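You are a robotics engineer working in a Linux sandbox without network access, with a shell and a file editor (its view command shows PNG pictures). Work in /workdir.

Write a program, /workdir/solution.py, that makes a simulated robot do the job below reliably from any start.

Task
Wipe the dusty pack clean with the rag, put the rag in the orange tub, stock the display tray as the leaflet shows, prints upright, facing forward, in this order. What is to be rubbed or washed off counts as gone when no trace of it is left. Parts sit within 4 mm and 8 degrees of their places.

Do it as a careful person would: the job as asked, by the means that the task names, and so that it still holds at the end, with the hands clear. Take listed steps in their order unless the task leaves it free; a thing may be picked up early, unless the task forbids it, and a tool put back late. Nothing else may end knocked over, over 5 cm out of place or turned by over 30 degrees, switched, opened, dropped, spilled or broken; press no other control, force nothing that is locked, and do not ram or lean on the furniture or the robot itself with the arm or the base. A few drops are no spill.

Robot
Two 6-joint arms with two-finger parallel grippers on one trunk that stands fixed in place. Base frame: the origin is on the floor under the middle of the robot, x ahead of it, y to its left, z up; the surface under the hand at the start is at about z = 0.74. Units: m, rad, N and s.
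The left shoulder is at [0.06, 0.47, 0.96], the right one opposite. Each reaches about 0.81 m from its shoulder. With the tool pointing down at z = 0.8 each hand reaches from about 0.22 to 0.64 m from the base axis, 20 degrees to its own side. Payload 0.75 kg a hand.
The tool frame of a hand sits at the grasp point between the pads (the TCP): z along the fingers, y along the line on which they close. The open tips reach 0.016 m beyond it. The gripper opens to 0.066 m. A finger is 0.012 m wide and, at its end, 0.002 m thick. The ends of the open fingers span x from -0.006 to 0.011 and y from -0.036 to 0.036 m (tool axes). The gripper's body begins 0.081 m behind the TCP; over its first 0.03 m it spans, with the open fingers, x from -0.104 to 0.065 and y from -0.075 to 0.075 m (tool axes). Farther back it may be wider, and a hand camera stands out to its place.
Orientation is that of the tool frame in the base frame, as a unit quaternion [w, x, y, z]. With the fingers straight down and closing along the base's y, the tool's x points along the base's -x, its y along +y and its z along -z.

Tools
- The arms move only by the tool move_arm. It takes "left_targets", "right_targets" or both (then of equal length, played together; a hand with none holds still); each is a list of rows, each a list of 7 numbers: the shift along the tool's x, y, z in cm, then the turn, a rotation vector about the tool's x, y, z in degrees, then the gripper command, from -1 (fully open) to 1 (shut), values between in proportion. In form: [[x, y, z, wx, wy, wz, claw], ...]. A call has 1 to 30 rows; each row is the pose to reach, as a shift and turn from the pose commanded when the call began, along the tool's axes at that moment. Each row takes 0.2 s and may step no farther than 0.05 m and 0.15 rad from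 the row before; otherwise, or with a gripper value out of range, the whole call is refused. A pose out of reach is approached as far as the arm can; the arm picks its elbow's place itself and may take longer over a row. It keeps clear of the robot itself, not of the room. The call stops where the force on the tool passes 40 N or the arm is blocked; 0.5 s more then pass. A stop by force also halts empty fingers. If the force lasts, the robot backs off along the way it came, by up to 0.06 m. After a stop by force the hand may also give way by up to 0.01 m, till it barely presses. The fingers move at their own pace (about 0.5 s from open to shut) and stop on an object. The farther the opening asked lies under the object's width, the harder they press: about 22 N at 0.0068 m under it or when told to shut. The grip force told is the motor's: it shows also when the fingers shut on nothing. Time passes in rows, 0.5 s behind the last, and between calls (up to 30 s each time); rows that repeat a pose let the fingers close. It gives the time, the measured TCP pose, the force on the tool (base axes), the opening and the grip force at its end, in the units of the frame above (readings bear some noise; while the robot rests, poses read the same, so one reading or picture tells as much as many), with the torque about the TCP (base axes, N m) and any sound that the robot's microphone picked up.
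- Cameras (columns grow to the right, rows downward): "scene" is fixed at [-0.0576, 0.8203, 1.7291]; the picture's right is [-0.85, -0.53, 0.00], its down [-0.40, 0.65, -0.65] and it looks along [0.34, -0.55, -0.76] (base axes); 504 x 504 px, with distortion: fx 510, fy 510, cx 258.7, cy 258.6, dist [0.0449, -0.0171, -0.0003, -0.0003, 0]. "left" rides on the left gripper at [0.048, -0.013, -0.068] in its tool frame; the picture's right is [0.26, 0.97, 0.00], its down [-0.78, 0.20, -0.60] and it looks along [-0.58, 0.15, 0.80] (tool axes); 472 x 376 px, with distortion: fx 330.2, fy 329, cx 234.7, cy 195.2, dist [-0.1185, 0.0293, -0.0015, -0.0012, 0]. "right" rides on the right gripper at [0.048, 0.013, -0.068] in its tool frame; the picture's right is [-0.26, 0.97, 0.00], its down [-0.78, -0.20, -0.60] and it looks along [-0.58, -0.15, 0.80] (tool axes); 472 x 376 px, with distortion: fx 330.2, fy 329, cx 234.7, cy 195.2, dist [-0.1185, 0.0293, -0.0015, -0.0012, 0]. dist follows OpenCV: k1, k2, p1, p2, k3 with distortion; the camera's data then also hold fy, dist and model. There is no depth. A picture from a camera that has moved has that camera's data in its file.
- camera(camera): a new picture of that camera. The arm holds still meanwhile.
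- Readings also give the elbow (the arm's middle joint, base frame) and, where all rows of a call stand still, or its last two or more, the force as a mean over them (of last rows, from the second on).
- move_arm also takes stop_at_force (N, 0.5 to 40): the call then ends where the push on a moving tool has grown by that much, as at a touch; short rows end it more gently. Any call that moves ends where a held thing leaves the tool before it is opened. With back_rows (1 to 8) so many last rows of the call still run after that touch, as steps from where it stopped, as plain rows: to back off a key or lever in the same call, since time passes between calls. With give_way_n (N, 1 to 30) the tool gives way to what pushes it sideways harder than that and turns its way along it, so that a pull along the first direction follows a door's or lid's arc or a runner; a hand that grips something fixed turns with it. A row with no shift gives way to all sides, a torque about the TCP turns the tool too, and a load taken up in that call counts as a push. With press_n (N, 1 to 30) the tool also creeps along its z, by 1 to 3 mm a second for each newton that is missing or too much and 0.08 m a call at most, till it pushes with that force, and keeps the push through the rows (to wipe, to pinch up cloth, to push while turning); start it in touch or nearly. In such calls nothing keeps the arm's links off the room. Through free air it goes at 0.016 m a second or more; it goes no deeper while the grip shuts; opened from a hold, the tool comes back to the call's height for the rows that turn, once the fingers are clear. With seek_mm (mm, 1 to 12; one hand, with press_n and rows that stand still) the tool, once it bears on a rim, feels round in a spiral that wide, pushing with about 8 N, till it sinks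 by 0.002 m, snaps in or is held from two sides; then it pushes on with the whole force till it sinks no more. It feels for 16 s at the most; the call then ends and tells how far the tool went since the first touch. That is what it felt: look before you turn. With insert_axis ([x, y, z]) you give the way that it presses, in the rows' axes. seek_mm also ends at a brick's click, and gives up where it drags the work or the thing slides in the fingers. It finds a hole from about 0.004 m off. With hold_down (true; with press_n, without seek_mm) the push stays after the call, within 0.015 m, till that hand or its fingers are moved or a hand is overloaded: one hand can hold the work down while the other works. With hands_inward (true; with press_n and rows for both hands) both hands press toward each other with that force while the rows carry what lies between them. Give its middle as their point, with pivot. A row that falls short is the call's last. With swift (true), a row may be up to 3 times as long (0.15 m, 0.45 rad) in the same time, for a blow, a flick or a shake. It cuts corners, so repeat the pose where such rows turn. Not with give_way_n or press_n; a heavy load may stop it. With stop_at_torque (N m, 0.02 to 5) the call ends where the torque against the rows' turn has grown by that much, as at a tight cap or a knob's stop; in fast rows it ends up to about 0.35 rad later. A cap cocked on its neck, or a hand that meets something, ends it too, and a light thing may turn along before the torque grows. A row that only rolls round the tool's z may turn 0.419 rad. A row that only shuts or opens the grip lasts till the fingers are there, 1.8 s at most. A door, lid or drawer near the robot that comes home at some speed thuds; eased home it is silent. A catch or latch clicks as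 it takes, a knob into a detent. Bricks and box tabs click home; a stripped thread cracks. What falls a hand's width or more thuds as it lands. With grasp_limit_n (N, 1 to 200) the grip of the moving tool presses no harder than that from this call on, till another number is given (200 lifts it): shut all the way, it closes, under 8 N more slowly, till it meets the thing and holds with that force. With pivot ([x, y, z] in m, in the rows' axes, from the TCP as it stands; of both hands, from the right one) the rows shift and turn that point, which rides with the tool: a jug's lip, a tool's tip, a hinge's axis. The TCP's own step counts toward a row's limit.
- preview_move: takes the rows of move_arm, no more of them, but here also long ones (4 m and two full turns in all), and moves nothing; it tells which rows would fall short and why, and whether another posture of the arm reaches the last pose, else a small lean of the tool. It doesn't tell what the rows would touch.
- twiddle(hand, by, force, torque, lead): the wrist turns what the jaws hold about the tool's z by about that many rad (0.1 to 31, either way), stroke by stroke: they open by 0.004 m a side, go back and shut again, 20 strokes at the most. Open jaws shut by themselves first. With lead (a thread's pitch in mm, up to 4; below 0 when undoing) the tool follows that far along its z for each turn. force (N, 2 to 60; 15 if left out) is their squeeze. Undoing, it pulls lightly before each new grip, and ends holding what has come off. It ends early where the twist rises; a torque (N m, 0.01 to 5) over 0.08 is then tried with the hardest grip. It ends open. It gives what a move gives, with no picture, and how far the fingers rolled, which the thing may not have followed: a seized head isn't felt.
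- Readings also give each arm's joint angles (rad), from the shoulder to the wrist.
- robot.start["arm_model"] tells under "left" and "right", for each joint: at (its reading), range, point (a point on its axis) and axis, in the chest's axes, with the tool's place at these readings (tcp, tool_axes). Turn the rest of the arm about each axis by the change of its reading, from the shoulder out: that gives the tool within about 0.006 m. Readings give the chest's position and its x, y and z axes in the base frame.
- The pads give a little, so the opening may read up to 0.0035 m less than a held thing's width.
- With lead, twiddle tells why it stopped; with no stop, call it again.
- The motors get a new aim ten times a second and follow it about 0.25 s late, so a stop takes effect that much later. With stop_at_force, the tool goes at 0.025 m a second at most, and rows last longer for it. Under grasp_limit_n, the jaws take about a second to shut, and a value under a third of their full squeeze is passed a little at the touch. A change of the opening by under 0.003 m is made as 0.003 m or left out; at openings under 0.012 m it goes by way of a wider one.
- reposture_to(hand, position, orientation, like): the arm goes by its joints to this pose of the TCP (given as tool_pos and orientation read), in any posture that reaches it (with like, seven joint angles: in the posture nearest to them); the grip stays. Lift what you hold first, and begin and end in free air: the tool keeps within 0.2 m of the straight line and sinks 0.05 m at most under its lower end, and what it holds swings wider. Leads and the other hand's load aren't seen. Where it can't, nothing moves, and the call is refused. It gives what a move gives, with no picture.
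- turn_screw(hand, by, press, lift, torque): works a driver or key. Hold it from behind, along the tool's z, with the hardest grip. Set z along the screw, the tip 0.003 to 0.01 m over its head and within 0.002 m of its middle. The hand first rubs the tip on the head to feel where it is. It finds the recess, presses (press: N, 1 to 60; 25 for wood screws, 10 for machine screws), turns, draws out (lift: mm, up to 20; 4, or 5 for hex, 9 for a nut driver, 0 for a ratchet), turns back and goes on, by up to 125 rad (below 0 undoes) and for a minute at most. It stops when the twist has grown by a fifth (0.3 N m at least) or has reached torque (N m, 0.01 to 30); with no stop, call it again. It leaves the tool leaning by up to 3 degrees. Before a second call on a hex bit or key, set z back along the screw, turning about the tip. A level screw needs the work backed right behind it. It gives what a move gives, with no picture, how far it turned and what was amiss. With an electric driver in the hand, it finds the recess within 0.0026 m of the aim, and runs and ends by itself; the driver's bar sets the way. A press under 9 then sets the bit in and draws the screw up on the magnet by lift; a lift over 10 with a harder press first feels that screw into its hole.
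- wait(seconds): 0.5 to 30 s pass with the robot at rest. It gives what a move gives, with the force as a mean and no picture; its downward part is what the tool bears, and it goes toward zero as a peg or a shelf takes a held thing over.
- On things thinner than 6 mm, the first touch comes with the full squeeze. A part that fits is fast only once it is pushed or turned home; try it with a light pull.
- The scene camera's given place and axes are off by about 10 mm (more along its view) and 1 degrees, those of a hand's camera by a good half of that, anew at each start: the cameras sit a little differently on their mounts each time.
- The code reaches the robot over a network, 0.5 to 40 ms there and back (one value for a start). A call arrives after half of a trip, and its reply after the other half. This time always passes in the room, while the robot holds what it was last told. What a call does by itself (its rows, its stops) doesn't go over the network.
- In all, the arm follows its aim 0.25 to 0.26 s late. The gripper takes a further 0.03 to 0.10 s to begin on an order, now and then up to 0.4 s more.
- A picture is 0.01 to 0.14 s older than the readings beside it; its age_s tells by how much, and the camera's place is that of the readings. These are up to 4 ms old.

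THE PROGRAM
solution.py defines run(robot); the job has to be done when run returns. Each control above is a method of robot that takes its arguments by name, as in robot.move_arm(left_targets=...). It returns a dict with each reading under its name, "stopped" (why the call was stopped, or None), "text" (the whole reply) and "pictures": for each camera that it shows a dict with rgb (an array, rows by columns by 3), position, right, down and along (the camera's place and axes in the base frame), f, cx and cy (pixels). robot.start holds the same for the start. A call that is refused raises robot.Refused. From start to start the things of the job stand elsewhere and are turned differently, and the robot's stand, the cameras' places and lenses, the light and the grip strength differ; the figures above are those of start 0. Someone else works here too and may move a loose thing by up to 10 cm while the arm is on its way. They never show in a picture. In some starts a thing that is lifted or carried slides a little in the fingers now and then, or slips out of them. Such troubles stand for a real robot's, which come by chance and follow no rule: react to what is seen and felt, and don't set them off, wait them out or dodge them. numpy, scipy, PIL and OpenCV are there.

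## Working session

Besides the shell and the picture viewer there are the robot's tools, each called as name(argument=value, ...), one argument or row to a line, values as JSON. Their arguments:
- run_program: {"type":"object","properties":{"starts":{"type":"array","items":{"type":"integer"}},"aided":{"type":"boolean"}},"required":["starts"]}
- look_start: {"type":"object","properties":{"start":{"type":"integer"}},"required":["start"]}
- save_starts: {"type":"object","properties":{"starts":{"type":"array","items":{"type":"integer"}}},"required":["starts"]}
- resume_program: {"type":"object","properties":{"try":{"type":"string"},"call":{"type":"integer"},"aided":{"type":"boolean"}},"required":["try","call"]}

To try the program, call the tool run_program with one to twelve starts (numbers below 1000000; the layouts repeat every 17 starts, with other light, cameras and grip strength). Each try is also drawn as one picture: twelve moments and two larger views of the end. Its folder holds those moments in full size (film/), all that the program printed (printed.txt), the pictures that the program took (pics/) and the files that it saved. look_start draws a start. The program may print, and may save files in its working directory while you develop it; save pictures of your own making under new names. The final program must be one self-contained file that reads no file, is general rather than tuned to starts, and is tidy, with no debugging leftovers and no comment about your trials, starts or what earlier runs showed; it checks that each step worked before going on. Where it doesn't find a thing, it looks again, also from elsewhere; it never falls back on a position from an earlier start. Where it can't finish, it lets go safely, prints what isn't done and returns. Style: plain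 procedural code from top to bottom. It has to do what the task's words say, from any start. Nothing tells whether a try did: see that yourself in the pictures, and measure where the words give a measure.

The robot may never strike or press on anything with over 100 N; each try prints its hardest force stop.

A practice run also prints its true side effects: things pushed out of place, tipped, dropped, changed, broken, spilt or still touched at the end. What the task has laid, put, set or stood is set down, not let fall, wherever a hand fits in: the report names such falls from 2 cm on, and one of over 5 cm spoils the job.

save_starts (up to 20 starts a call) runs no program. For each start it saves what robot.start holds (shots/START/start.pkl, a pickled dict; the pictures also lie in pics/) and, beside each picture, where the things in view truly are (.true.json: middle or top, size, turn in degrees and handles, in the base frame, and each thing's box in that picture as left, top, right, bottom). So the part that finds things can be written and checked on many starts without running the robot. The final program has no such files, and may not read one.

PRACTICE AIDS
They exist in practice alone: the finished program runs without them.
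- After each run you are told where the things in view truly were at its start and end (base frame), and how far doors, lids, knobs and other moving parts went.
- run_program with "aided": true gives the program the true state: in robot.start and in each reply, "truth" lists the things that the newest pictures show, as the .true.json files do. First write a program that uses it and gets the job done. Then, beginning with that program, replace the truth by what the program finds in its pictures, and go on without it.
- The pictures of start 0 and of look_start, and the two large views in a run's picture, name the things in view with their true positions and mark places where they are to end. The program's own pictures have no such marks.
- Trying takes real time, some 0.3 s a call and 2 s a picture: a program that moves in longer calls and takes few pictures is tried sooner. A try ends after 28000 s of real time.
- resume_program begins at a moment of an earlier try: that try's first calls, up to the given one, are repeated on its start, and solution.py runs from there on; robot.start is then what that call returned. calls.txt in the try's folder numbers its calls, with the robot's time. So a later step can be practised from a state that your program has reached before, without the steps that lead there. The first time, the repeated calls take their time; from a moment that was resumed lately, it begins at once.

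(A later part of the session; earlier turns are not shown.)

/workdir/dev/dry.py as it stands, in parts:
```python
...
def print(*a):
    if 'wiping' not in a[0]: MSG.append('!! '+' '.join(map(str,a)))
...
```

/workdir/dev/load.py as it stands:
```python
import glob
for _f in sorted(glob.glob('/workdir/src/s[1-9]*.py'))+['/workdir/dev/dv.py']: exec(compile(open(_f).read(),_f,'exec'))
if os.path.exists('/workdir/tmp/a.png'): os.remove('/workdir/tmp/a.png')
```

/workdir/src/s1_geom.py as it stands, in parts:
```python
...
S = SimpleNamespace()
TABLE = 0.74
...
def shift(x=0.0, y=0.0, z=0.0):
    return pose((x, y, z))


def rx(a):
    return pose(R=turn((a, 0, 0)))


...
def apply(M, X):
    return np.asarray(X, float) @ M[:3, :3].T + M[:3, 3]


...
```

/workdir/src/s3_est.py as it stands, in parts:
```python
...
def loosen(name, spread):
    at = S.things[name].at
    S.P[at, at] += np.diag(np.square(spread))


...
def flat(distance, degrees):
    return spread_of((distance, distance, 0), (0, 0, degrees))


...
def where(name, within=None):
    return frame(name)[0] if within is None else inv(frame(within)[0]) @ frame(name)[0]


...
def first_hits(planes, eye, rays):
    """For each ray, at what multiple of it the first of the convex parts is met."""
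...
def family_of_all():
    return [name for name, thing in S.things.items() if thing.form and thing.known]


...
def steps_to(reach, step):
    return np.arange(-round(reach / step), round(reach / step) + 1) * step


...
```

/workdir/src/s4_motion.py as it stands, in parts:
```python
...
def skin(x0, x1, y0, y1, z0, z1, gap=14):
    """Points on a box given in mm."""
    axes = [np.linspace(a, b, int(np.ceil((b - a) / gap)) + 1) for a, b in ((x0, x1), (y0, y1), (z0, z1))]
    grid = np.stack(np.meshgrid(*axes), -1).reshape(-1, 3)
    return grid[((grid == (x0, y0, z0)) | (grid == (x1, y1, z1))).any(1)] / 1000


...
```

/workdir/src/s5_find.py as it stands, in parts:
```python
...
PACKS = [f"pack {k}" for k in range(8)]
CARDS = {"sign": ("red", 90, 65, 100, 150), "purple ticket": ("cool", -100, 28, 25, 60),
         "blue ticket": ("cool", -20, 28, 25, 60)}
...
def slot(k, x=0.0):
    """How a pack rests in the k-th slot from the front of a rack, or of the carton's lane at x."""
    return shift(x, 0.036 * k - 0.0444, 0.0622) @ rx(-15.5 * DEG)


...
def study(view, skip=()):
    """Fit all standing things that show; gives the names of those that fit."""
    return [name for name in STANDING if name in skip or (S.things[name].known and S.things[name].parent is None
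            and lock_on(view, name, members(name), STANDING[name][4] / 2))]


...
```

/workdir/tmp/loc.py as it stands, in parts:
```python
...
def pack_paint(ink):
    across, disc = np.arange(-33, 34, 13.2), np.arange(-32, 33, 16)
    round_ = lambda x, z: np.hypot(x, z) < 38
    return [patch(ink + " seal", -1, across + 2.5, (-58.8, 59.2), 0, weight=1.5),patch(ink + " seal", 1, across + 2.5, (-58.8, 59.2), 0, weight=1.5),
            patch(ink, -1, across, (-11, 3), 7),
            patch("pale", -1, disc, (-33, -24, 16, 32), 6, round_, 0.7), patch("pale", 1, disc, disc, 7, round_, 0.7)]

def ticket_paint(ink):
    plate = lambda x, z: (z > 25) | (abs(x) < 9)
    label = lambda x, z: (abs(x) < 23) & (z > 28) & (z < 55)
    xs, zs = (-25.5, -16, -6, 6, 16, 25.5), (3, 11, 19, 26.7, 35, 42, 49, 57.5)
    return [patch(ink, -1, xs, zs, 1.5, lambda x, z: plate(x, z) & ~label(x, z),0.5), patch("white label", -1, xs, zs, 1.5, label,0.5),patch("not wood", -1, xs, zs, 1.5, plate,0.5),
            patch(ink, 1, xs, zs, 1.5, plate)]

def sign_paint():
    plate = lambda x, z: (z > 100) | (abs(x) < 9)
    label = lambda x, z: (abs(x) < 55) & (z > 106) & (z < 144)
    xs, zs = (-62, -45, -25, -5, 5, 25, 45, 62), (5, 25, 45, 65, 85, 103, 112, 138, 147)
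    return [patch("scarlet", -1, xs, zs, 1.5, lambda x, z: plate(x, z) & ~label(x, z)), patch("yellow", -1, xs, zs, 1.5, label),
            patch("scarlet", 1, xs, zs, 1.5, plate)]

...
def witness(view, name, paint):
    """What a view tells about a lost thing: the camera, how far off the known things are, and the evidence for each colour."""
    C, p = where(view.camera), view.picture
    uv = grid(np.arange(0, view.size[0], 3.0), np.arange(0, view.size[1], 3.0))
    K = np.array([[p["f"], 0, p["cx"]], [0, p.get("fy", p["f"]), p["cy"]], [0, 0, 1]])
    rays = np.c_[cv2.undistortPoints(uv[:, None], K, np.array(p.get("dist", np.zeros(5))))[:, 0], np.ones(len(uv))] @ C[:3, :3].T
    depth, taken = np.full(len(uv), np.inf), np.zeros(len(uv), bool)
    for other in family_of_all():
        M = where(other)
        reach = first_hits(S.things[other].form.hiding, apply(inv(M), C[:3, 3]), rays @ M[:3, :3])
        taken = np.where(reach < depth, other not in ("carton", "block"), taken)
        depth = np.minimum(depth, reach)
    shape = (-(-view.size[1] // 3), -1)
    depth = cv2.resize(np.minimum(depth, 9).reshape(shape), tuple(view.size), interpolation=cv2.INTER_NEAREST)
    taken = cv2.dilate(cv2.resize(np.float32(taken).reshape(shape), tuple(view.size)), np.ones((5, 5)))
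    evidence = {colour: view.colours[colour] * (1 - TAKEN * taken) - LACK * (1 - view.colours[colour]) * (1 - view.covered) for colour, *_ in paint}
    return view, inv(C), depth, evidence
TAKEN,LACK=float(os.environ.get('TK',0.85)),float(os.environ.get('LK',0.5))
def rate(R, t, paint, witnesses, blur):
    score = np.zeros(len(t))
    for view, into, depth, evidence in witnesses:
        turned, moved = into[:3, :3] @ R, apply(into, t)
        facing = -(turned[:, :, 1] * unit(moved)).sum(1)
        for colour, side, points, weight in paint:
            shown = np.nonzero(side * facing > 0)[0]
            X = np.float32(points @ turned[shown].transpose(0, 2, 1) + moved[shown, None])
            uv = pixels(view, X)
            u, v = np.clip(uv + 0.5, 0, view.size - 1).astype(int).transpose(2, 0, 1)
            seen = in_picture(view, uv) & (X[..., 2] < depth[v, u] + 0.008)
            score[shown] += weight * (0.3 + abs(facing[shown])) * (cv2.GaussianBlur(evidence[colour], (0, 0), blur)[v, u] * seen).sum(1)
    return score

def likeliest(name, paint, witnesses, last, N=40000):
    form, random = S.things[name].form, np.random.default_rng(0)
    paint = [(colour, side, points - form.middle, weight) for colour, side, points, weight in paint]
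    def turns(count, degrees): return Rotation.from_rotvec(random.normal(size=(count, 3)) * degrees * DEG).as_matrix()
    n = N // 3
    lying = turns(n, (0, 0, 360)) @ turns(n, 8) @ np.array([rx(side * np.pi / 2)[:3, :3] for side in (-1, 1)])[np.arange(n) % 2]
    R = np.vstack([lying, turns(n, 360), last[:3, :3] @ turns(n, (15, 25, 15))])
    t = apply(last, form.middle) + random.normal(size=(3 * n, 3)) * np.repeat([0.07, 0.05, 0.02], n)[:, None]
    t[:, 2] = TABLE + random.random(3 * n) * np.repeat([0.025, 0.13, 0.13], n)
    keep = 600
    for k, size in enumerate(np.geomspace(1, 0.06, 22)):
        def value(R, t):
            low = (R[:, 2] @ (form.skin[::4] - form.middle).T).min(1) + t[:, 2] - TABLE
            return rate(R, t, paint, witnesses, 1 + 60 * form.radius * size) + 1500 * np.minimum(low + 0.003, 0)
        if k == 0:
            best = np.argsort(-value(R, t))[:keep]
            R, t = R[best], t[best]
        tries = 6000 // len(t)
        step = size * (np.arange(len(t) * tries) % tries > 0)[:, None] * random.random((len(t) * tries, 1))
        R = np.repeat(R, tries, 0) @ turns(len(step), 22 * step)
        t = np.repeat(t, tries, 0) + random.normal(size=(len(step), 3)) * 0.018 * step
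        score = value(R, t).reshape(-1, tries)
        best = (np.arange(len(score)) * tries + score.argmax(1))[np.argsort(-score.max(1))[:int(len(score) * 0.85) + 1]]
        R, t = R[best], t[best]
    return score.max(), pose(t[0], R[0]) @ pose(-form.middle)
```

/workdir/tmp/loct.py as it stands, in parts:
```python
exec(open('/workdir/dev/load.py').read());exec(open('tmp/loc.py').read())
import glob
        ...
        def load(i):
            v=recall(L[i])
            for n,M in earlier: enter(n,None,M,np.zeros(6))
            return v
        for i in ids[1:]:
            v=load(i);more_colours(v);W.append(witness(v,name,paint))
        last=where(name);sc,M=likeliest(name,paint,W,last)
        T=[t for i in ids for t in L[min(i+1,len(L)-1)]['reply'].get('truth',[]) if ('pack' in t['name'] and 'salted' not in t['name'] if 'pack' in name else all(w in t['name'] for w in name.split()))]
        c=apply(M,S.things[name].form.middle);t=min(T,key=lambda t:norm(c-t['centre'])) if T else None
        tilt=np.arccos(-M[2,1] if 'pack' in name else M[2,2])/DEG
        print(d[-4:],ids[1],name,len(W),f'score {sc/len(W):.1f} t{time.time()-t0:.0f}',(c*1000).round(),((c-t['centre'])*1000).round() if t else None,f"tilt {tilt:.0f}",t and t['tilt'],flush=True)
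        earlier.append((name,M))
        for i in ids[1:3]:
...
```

View /workdir/tmp/a.png

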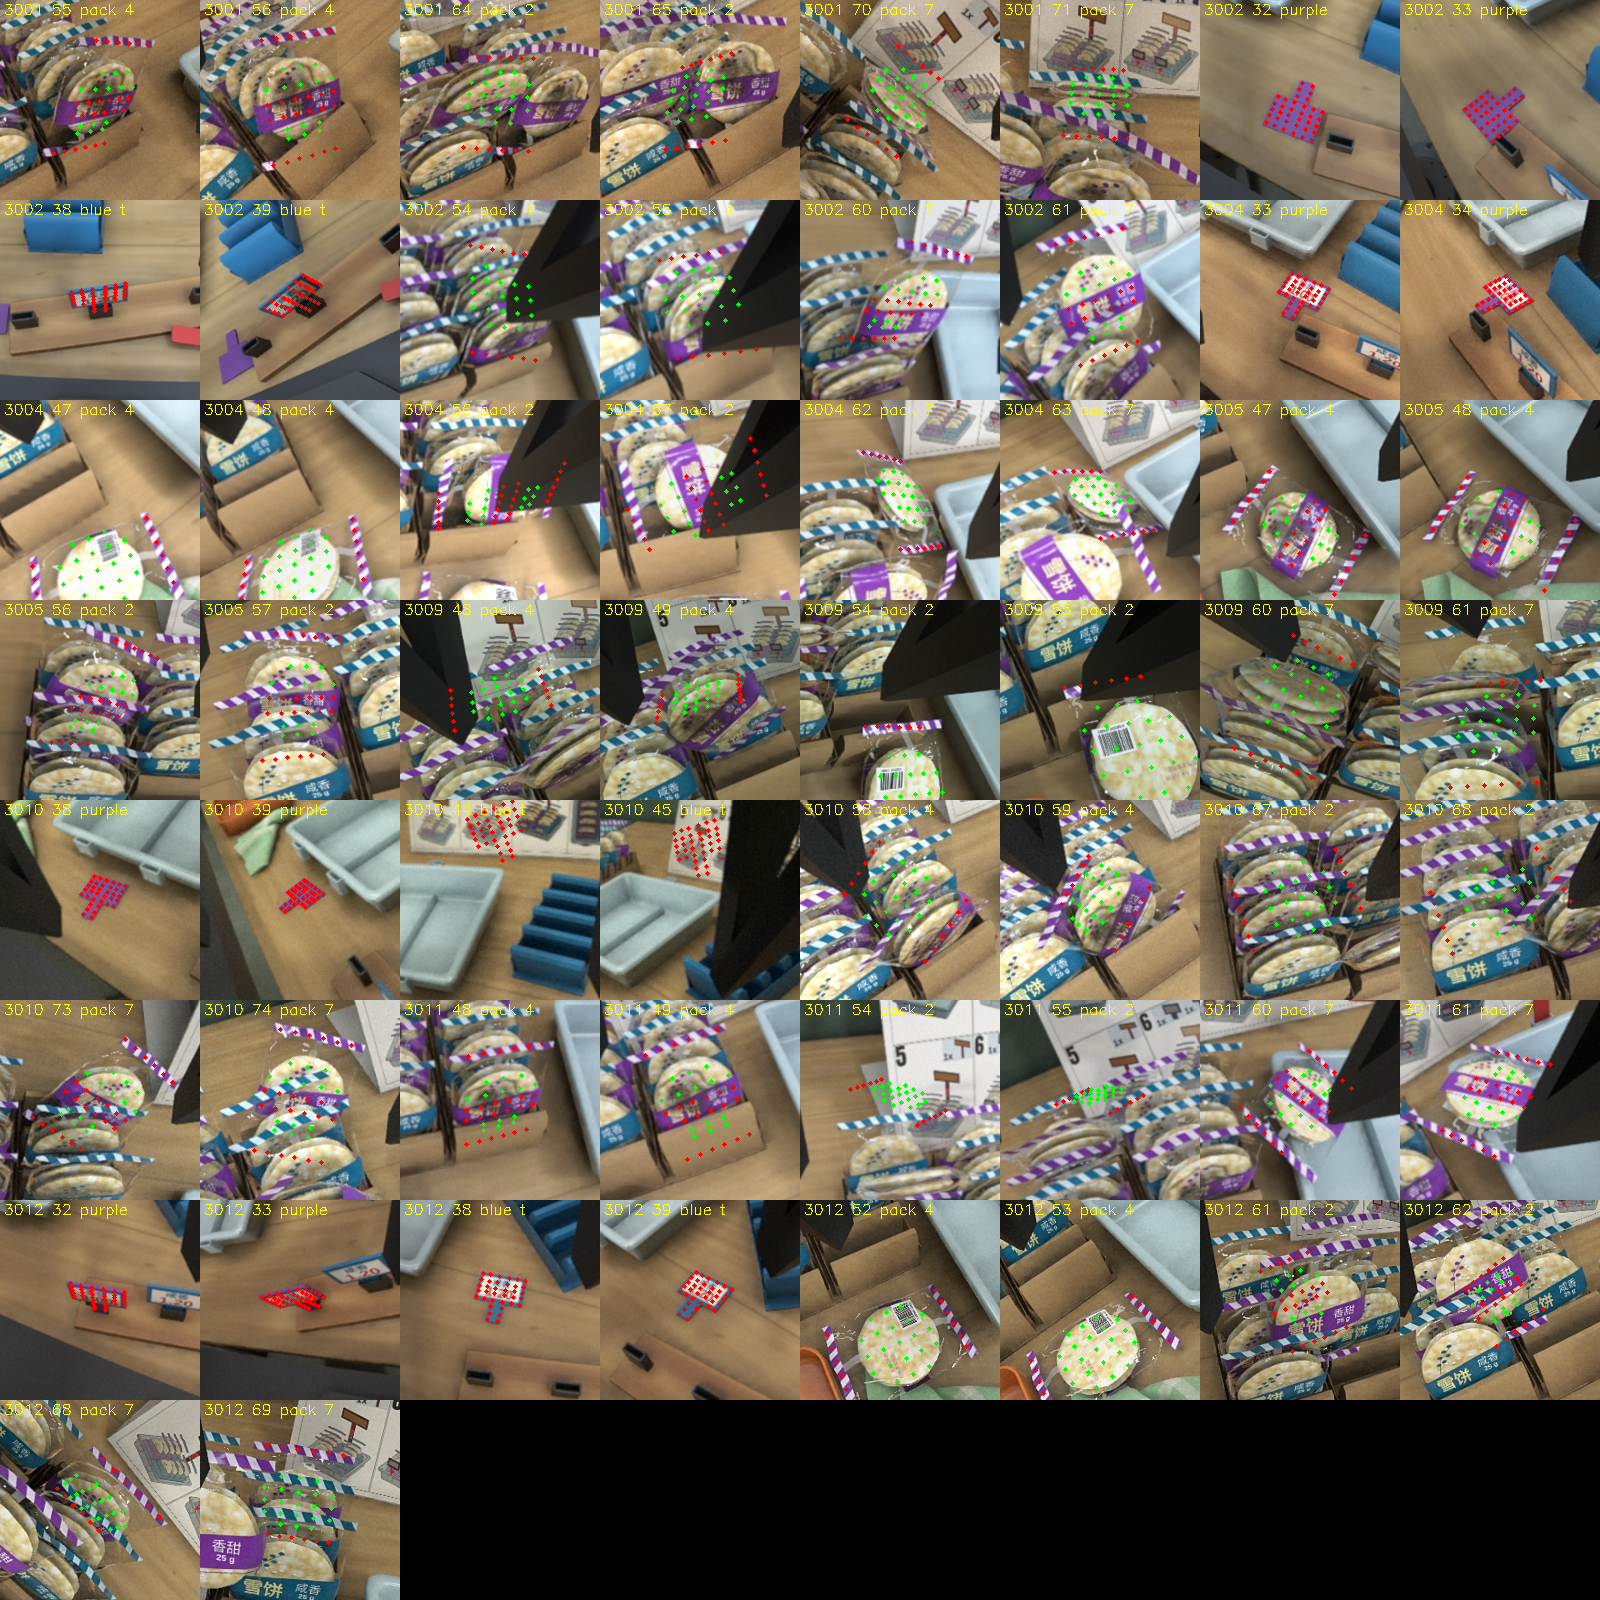

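```bash
cd /workdir && python - <<'EOF'
s=open('tmp/loc.py').read()
a=s.index('    depth, taken = np.full');b=s.index('def rate')
s=s[:a]+'''    depth, taken = np.full(len(uv), 9.0), {colour: np.zeros(len(uv), np.float32) for colour, *_ in paint}
    for other in family_of_all():
        M, painted = where(other), PAINT.get(other)
        eye, local = apply(inv(M), C[:3, 3]), rays @ M[:3, :3]
        reach = first_hits(S.things[other].form.hiding, eye, local)
        front = reach < depth
        depth[front] = reach[front]
        for colour in taken:
            taken[colour][front] = other not in ("carton", "block")
        if painted and front.any():
            hits = eye + reach[front, None] * local[front]
            for colour in taken:
                points = np.vstack([points for its, side, points, _ in painted if its.split()[0] == colour.split()[0] and side * eye[1] > 0] + [np.ones(3)])
                taken[colour][front] = cdist(hits, points).min(1) < 0.013

    def full(image):
        return cv2.resize(image.reshape(-(-view.size[1] // 3), -1), tuple(view.size), interpolation=cv2.INTER_NEAREST)

    evidence = {colour: view.colours[colour] * (1 - TAKEN * cv2.dilate(full(taken[colour]), np.ones((9, 9))))
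                - LACK * (1 - view.colours[colour]) * (1 - view.covered) for colour in taken}
    return view, inv(C), full(depth), evidence
TAKEN,LACK,PEN=float(os.environ.get('TK',0.9)),float(os.environ.get('LK',0.5)),float(os.environ.get('PN',60))
def filled(spot):
    """How deep each cell round a spot lies in the table or in a known thing."""
    steps = steps_to(0.24, 0.004), steps_to(0.24, 0.004), np.arange(-0.02, 0.16, 0.004)
    X = np.stack(np.meshgrid(*steps, indexing="ij"), -1) + (*spot[:2], TABLE)
    deep = np.maximum(TABLE - X[..., 2], 0)
    for other in family_of_all():
        form, local = S.things[other].form, apply(inv(where(other)), X)
        near = ((local > form.skin.min(0)) & (local < form.skin.max(0))).all(-1)
        for planes in form.solid:
            deep[near] = np.maximum(deep[near], -(local[near] @ planes[:, :3].T + planes[:, 3]).max(1))
    return X[0, 0, 0], deep
'''+s[b:]
s=s.replace('''            low = (R[:, 2] @ (form.skin[::4] - form.middle).T).min(1) + t[:, 2] - TABLE
            return rate(R, t, paint, witnesses, 1 + 60 * form.radius * size) + 1500 * np.minimum(low + 0.003, 0)''','''            cells = np.clip((body @ R.transpose(0, 2, 1) + t[:, None] - corner) / 0.004 + 0.5, 0, np.array(deep.shape) - 1)
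            return rate(R, t, paint, witnesses, 1 + 60 * form.radius * size) / len(witnesses) - PEN * deep[tuple(cells.astype(int).T)].sum(0)''')
s=s.replace("    keep = 600\n","    keep = 600\n    (corner, deep), body = filled(last[:3, 3]), np.vstack([points for _, side, points, _ in paint if side > 0])\n")
s=s.replace("weight=1.5","weight=2").replace("(0.3 + abs(facing[shown]))","(0.5 + 0.5*abs(facing[shown]))")
s+='''
PAINT={p:pack_paint('purple' if k in (1,2,4,7) else 'teal') for k,p in enumerate(PACKS)}
PAINT.update({'sign':sign_paint(),'purple ticket':ticket_paint('purple'),'blue ticket':ticket_paint('teal')})
'''
open('tmp/loc.py','w').write(s)
s=open('tmp/loct.py').read()
s=s.replace("            return v\n","            loosen('carton',flat(.002,1));study(v);return v\n").replace("sc/len(W)","sc").replace("for i in ids[1:]:\n            v=load(i);more","for i in ids[1:4]:\n            v=load(i);more")
open('tmp/loct.py','w').write(s)
EOF
time python tmp/loct.py pack
```

```text
3001 55 pack 4 3 score 19.8 t6 [471.  65. 811.] [-3.  3. -3.] tilt 69 68
3001 64 pack 2 3 score 4.3 t6 [485. 125. 844.] [ -2. -11. -12.] tilt 96 93
3001 70 pack 7 3 score 7.2 t6 [626.  66. 767.] [ 12.   0. -21.] tilt 151 133
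3002 54 pack 4 3 score 4.5 t5 [474.  89. 800.] [ 6. 24. -4.] tilt 102 73
3002 60 pack 7 3 score 10.4 t5 [506.  54. 849.] [-1. 29.  1.] tilt 64 63
3004 47 pack 4 3 score 22.0 t5 [370. 157. 754.] [16. -1. -3.] tilt 165 167
3004 56 pack 2 3 score 10.0 t5 [482. 132. 800.] [ 22.   3. -13.] tilt 116 64
3004 62 pack 7 3 score 12.3 t5 [577.  85. 773.] [11. 18.  5.] tilt 132 144
3005 47 pack 4 3 score 29.7 t5 [415.  86. 748.] [ 1.  5. -1.] tilt 3 0
3005 56 pack 2 3 score 13.2 t5 [602. 238. 811.] [ 2.  5. -4.] tilt 63 66
3009 48 pack 4 3 score 3.6 t5 [626. 178. 772.] [ 53.  48. -32.] tilt 131 75
3009 54 pack 2 3 score 13.5 t5 [391. 125. 771.] [ 0. 10. -2.] tilt 153 151
3009 60 pack 7 3 score 4.7 t5 [523. 230. 805.] [31.  2. -1.] tilt 114 84
3010 58 pack 4 3 score 3.1 t5 [236. -91. 774.] [-228. -240.  -45.] tilt 28 89
3010 67 pack 2 3 score 9.2 t5 [533. 244. 802.] [ 5. -3. -2.] tilt 70 73
3010 73 pack 7 3 score 18.0 t5 [595. 134. 818.] [7. 5. 3.] tilt 69 69
3011 48 pack 4 3 score 15.6 t6 [452. 175. 800.] [-3.  4. -4.] tilt 70 73
3011 54 pack 2 3 score 5.5 t6 [512. 273. 798.] [24.  2. -8.] tilt 104 84
3011 60 pack 7 3 score 7.7 t5 [490.  62. 781.] [ -9.   6. -22.] tilt 150 10
3012 52 pack 4 3 score 27.7 t5 [371.  87. 746.] [ 4.  7. -9.] tilt 175 171
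3012 61 pack 2 3 score 18.1 t5 [508. 135. 851.] [ 3.  8. -2.] tilt 69 69
3012 68 pack 7 3 score 10.1 t5 [586.  79. 803.] [ 3. 11. -1.] tilt 71 73
real	2m14.856s
user	3m41.993s
sys	0m4.016s
```

View /workdir/tmp/a.png

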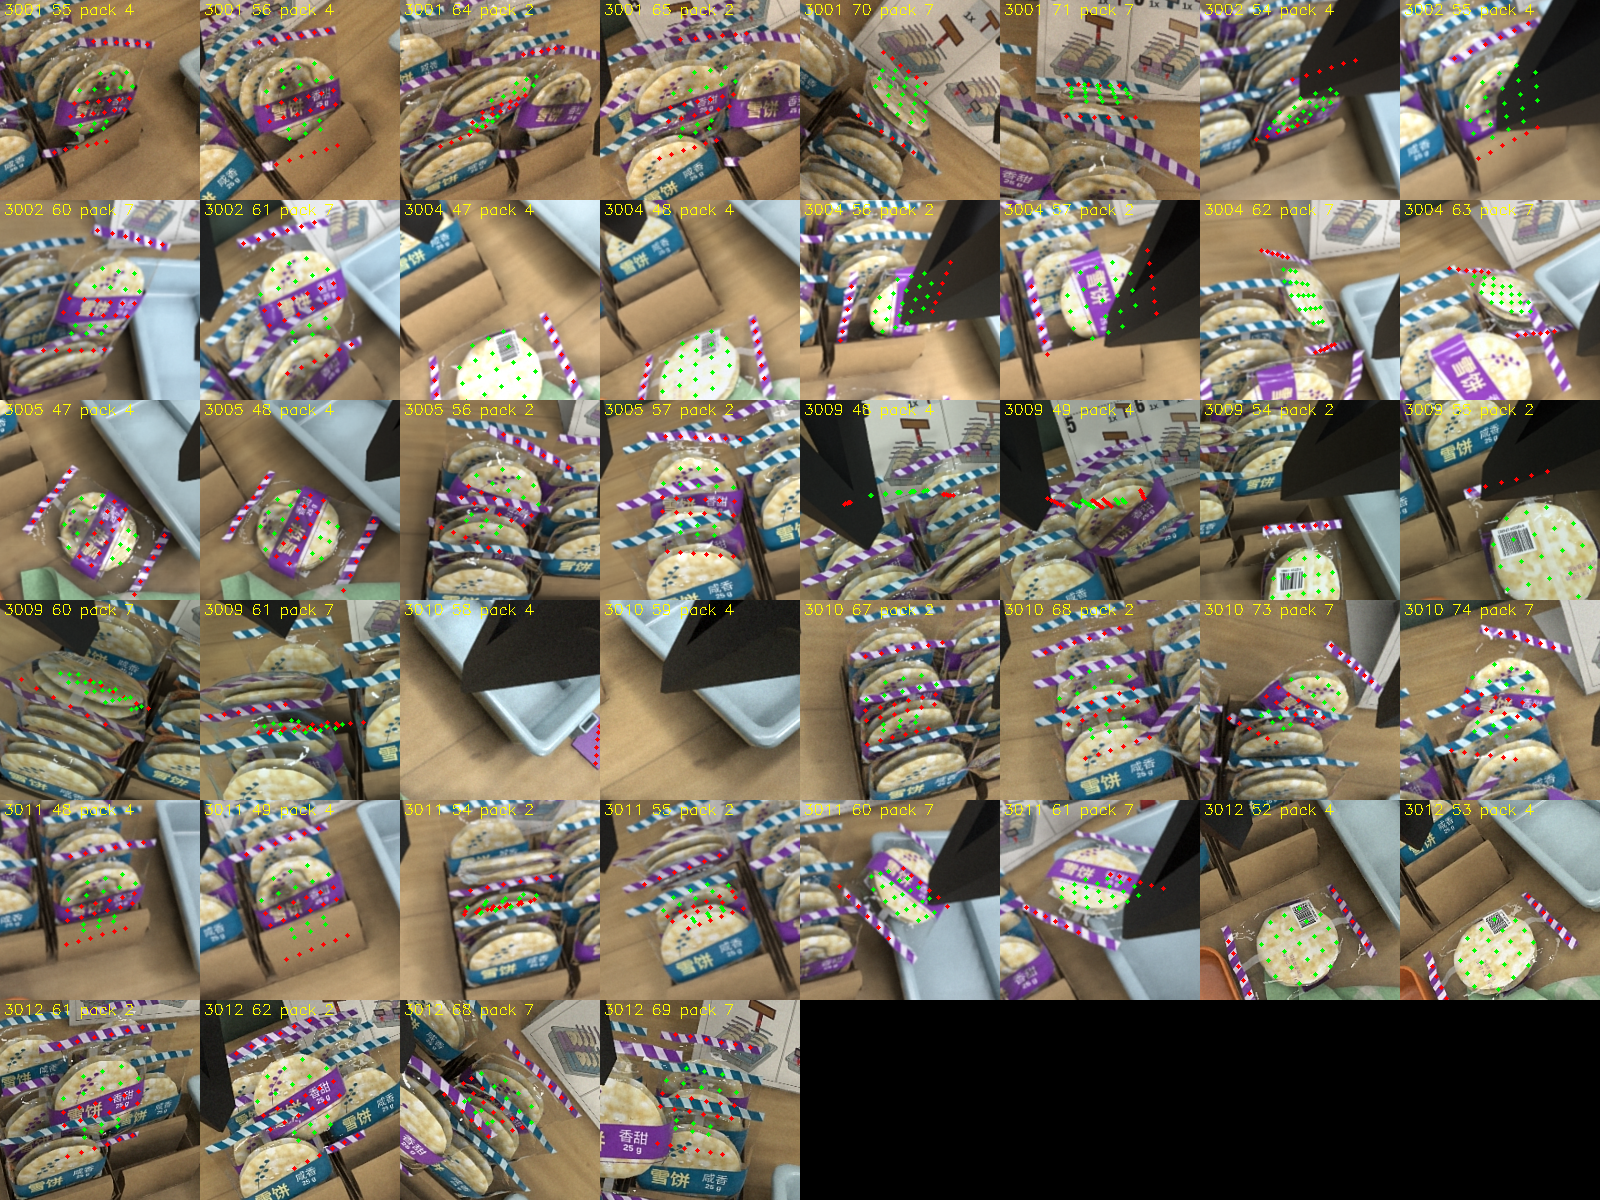

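```bash
cd /workdir && python - <<'EOF'
s=open('tmp/loc.py').read()
a=s.index('    n = N // 3');b=s.index('    keep = 600')
s=s[:a]+'''    n = N // 4
    seats = np.array(SEATS(name))[np.arange(n) % len(SEATS(name))]
    lying = turns(n, (0, 0, 360)) @ turns(n, 8) @ np.array([rx(side * np.pi / 2)[:3, :3] for side in (-1, 1)])[np.arange(n) % 2]
    R = np.vstack([lying, turns(n, 360), last[:3, :3] @ turns(n, (15, 25, 15)), seats[:, :3, :3] @ turns(n, (6, 0, 4)) @ turns(n, np.random.default_rng(1).random((n,1))**2*(0, 150, 0))])
    t = apply(last, form.middle) + random.normal(size=(3 * n, 3)) * np.repeat([0.07, 0.05, 0.02], n)[:, None]
    t[:, 2] = TABLE + random.random(3 * n) * np.repeat([0.025, 0.13, 0.13], n)
    t = np.vstack([t, (seats @ np.c_[form.middle + random.normal(size=(n, 3)) * (0.02, 0.003, 0.015), np.ones(n)][..., None])[:, :3, 0]])
'''+s[b:]
s=s.replace("keep = 600","keep = 1200").replace("N=40000","N=80000").replace("6000 // len(t)","9000 // len(t)").replace("0.06, 22)","0.05, 28)").replace("- PEN * deep","- PEN * (1.2 - size) * deep")
s+='''
def SEATS(name):
    if name in CARDS: return [where('block')@shift(CARDS[name][1]/1000,0,.015)]
    return [where('carton')@slot(k,x) for k in range(4) for x in(-.05,.05)]
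'''
open('tmp/loc.py','w').write(s)
EOF
time OMP_NUM_THREADS=1 python tmp/loct.py pack
```

```text
3001 55 pack 4 3 score 19.9 t8 [471.  64. 809.] [-3.  2. -5.] tilt 68 68
3001 64 pack 2 3 score 3.1 t7 [477. 166. 801.] [-29.  -7.  -3.] tilt 90 73
3001 70 pack 7 3 score 7.4 t7 [625.  67. 768.] [ 11.   1. -20.] tilt 150 133
3002 54 pack 4 3 score 5.6 t7 [462.  99. 816.] [-6. 34. 12.] tilt 82 73
3002 60 pack 7 3 score 9.9 t7 [506.  56. 850.] [-1. 31.  2.] tilt 62 63
3004 47 pack 4 3 score 22.1 t6 [369. 158. 754.] [15. -0. -3.] tilt 165 167
3004 56 pack 2 3 score 14.3 t7 [471. 130. 809.] [11.  1. -4.] tilt 64 64
3004 62 pack 7 3 score 11.1 t6 [578.  83. 770.] [12. 16.  2.] tilt 132 144
3005 47 pack 4 3 score 29.9 t7 [415.  86. 748.] [ 1.  5. -1.] tilt 2 0
3005 56 pack 2 3 score 13.4 t7 [602. 239. 811.] [ 2.  6. -4.] tilt 63 66
3009 48 pack 4 3 score 3.7 t7 [633. 180. 763.] [ 60.  50. -41.] tilt 143 75
3009 54 pack 2 3 score 13.6 t7 [391. 123. 771.] [ 0.  8. -2.] tilt 152 151
3009 60 pack 7 3 score 4.5 t7 [533. 240. 781.] [ 41.  12. -25.] tilt 163 84
3010 58 pack 4 3 score 3.3 t7 [ 246. -109.  783.] [-218. -258.  -36.] tilt 139 89
3010 67 pack 2 3 score 9.3 t7 [534. 242. 802.] [ 6. -5. -2.] tilt 71 73
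3010 73 pack 7 3 score 18.3 t7 [595. 134. 818.] [7. 5. 3.] tilt 70 69
3011 48 pack 4 3 score 15.8 t8 [452. 175. 799.] [-3.  4. -5.] tilt 69 73
3011 54 pack 2 3 score 3.0 t7 [712. 224. 750.] [149.  55. -54.] tilt 162 75
3011 60 pack 7 3 score 6.6 t7 [487.  50. 768.] [-12.  -6. -35.] tilt 154 10
3012 52 pack 4 3 score 27.8 t6 [370.  87. 747.] [ 3.  7. -8.] tilt 175 171
3012 61 pack 2 3 score 18.1 t6 [507. 136. 852.] [ 2.  9. -1.] tilt 69 69
3012 68 pack 7 3 score 10.3 t6 [586.  79. 803.] [ 3. 11. -1.] tilt 72 73
real	2m48.506s
user	2m42.020s
sys	0m6.476s
```

View /workdir/tmp/a.png

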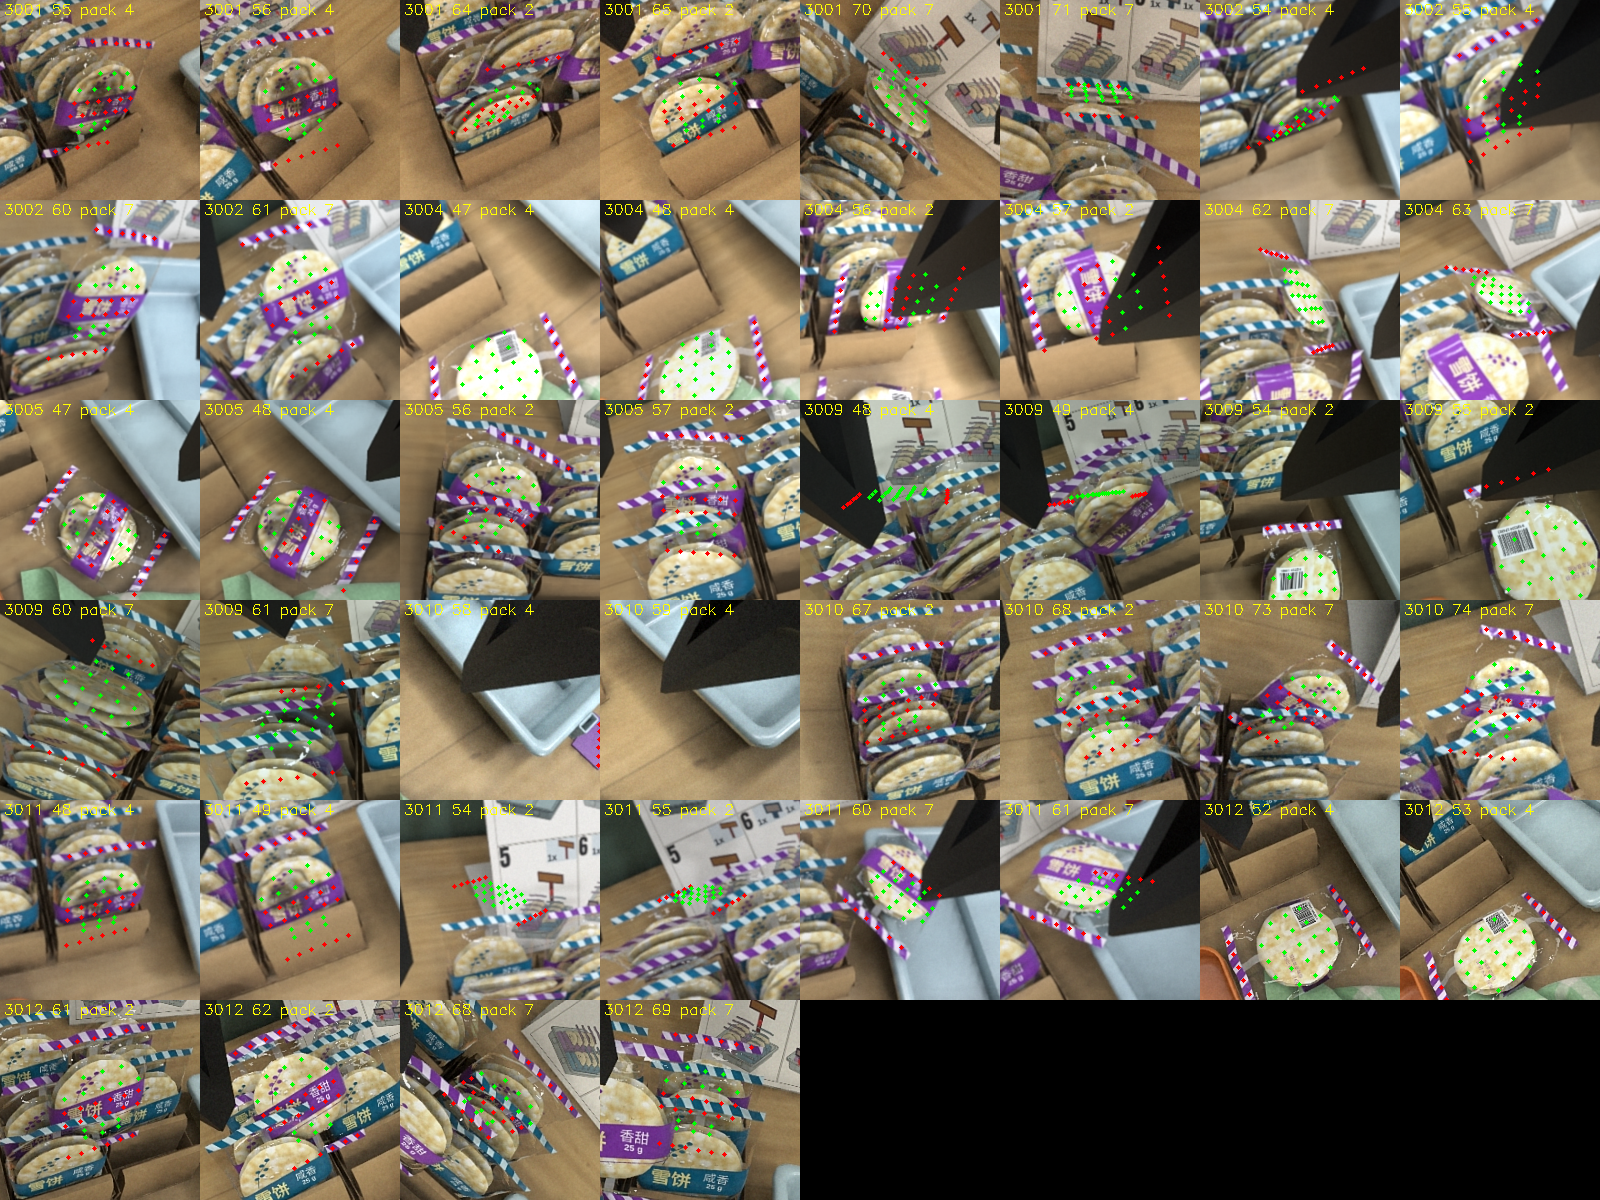

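```bash
cd /workdir && python - <<'EOF'
s=open('tmp/loc.py').read()
s=s.replace('''taken[colour][front] = other not in ("carton", "block")''','''taken[colour][front] = other == "leaflet" or "rack" in other and colour != "pale" or other == "tray" and colour in ("white label", "not wood")''')
s=s.replace("def likeliest(name, paint, witnesses, last, N=80000):","def likeliest(name, paint, witnesses, last, N=80000, at=None):")
s=s.replace("    keep = 1200\n","    keep = 1200\n    if at is not None: t = at + random.normal(size=t.shape) * 0.006\n")
s=s.replace("- PEN * (1.2 - size) * deep","- (0 if at is None else 3000*np.maximum(norm(t-at,axis=1)-.025,0)) - PEN * (1.2 - size) * deep")
s=s.replace("    return score.max(), pose","    PEN0=deep[tuple(np.clip((body@R[0].T+t[0]-corner)/.004+.5,0,np.array(deep.shape)-1).astype(int).T)].sum()*PEN;print(f'   pen {PEN0:.1f}',end='')\n    return score.max(), pose")
open('tmp/loc.py','w').write(s)
s=open('tmp/loct.py').read()
s=s.replace("last=where(name);sc,M=likeliest(name,paint,W,last)","""last=where(name);sc,M=likeliest(name,paint,W,last)
        if 'pack' in name:
            TT=[np.array(t['centre']) for i in ids for t in L[min(i+1,len(L)-1)]['reply'].get('truth',[]) if 'pack' in t['name'] and 'salted' not in t['name']]
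            K=np.array([where(p)[:3,3] for p in (PACKS[k] for k in (1,2,4,7)) if S.things[p].known]);at=max(TT,key=lambda c:norm(K-c,axis=1).min())
            if norm(at-M[:3,3])>.025:
                s2,M=likeliest(name,paint,W,last,at=at);print(f' WRONG({sc:.1f})',end='');sc=s2""")
open('tmp/loct.py','w').write(s)
EOF
(OMP_NUM_THREADS=1 python tmp/loct.py pack 3001,3002,3009,3010,3011)
```

```text
   pen 0.03001 55 pack 4 3 score 20.1 t7 [471.  65. 811.] [-3.  3. -3.] tilt 69 68
   pen 0.3   pen 0.0 WRONG(3.3)3001 64 pack 2 3 score 5.4 t10 [483. 139. 850.] [-4.  3. -6.] tilt 93 93
   pen 0.03001 70 pack 7 3 score 7.1 t7 [624.  68. 769.] [ 10.   2. -19.] tilt 149 133
   pen 0.0   pen 0.0 WRONG(7.4)3002 54 pack 4 3 score 6.6 t10 [468.  68. 813.] [0. 3. 9.] tilt 86 73
   pen 0.4   pen 0.2 WRONG(14.3)3002 60 pack 7 3 score 13.8 t10 [507.  46. 845.] [ 0. 21. -3.] tilt 62 63
   pen 0.0   pen 0.0 WRONG(3.9)3009 48 pack 4 3 score 5.0 t10 [469. 149. 862.] [-2.  3.  1.] tilt 99 101
   pen 0.03009 54 pack 2 3 score 15.8 t7 [391. 124. 772.] [-0.  9. -1.] tilt 152 151
   pen 0.3   pen 0.0 WRONG(4.7)3009 60 pack 7 3 score 3.6 t10 [610. 142. 768.] [  4.   1. -23.] tilt 131 126
   pen 0.0   pen 0.0 WRONG(1.9)3010 58 pack 4 3 score 6.4 t11 [473. 144. 815.] [ 9. -5. -4.] tilt 86 89
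   pen 0.03010 67 pack 2 3 score 9.4 t7 [533. 243. 801.] [ 5. -4. -3.] tilt 70 73
   pen 0.03010 73 pack 7 3 score 18.4 t7 [596. 125. 812.] [ 8. -4. -3.] tilt 66 69
   pen 0.03011 48 pack 4 3 score 18.3 t8 [451. 174. 801.] [-4.  3. -3.] tilt 70 73
   pen 0.0   pen 0.0 WRONG(3.2)3011 54 pack 2 3 score 2.9 t11 [504. 270. 859.] [-16.   7.  14.] tilt 124 121
   pen 0.33011 60 pack 7 3 score 20.9 t7 [497.  57. 799.] [-2.  1. -4.] tilt 9 10
```

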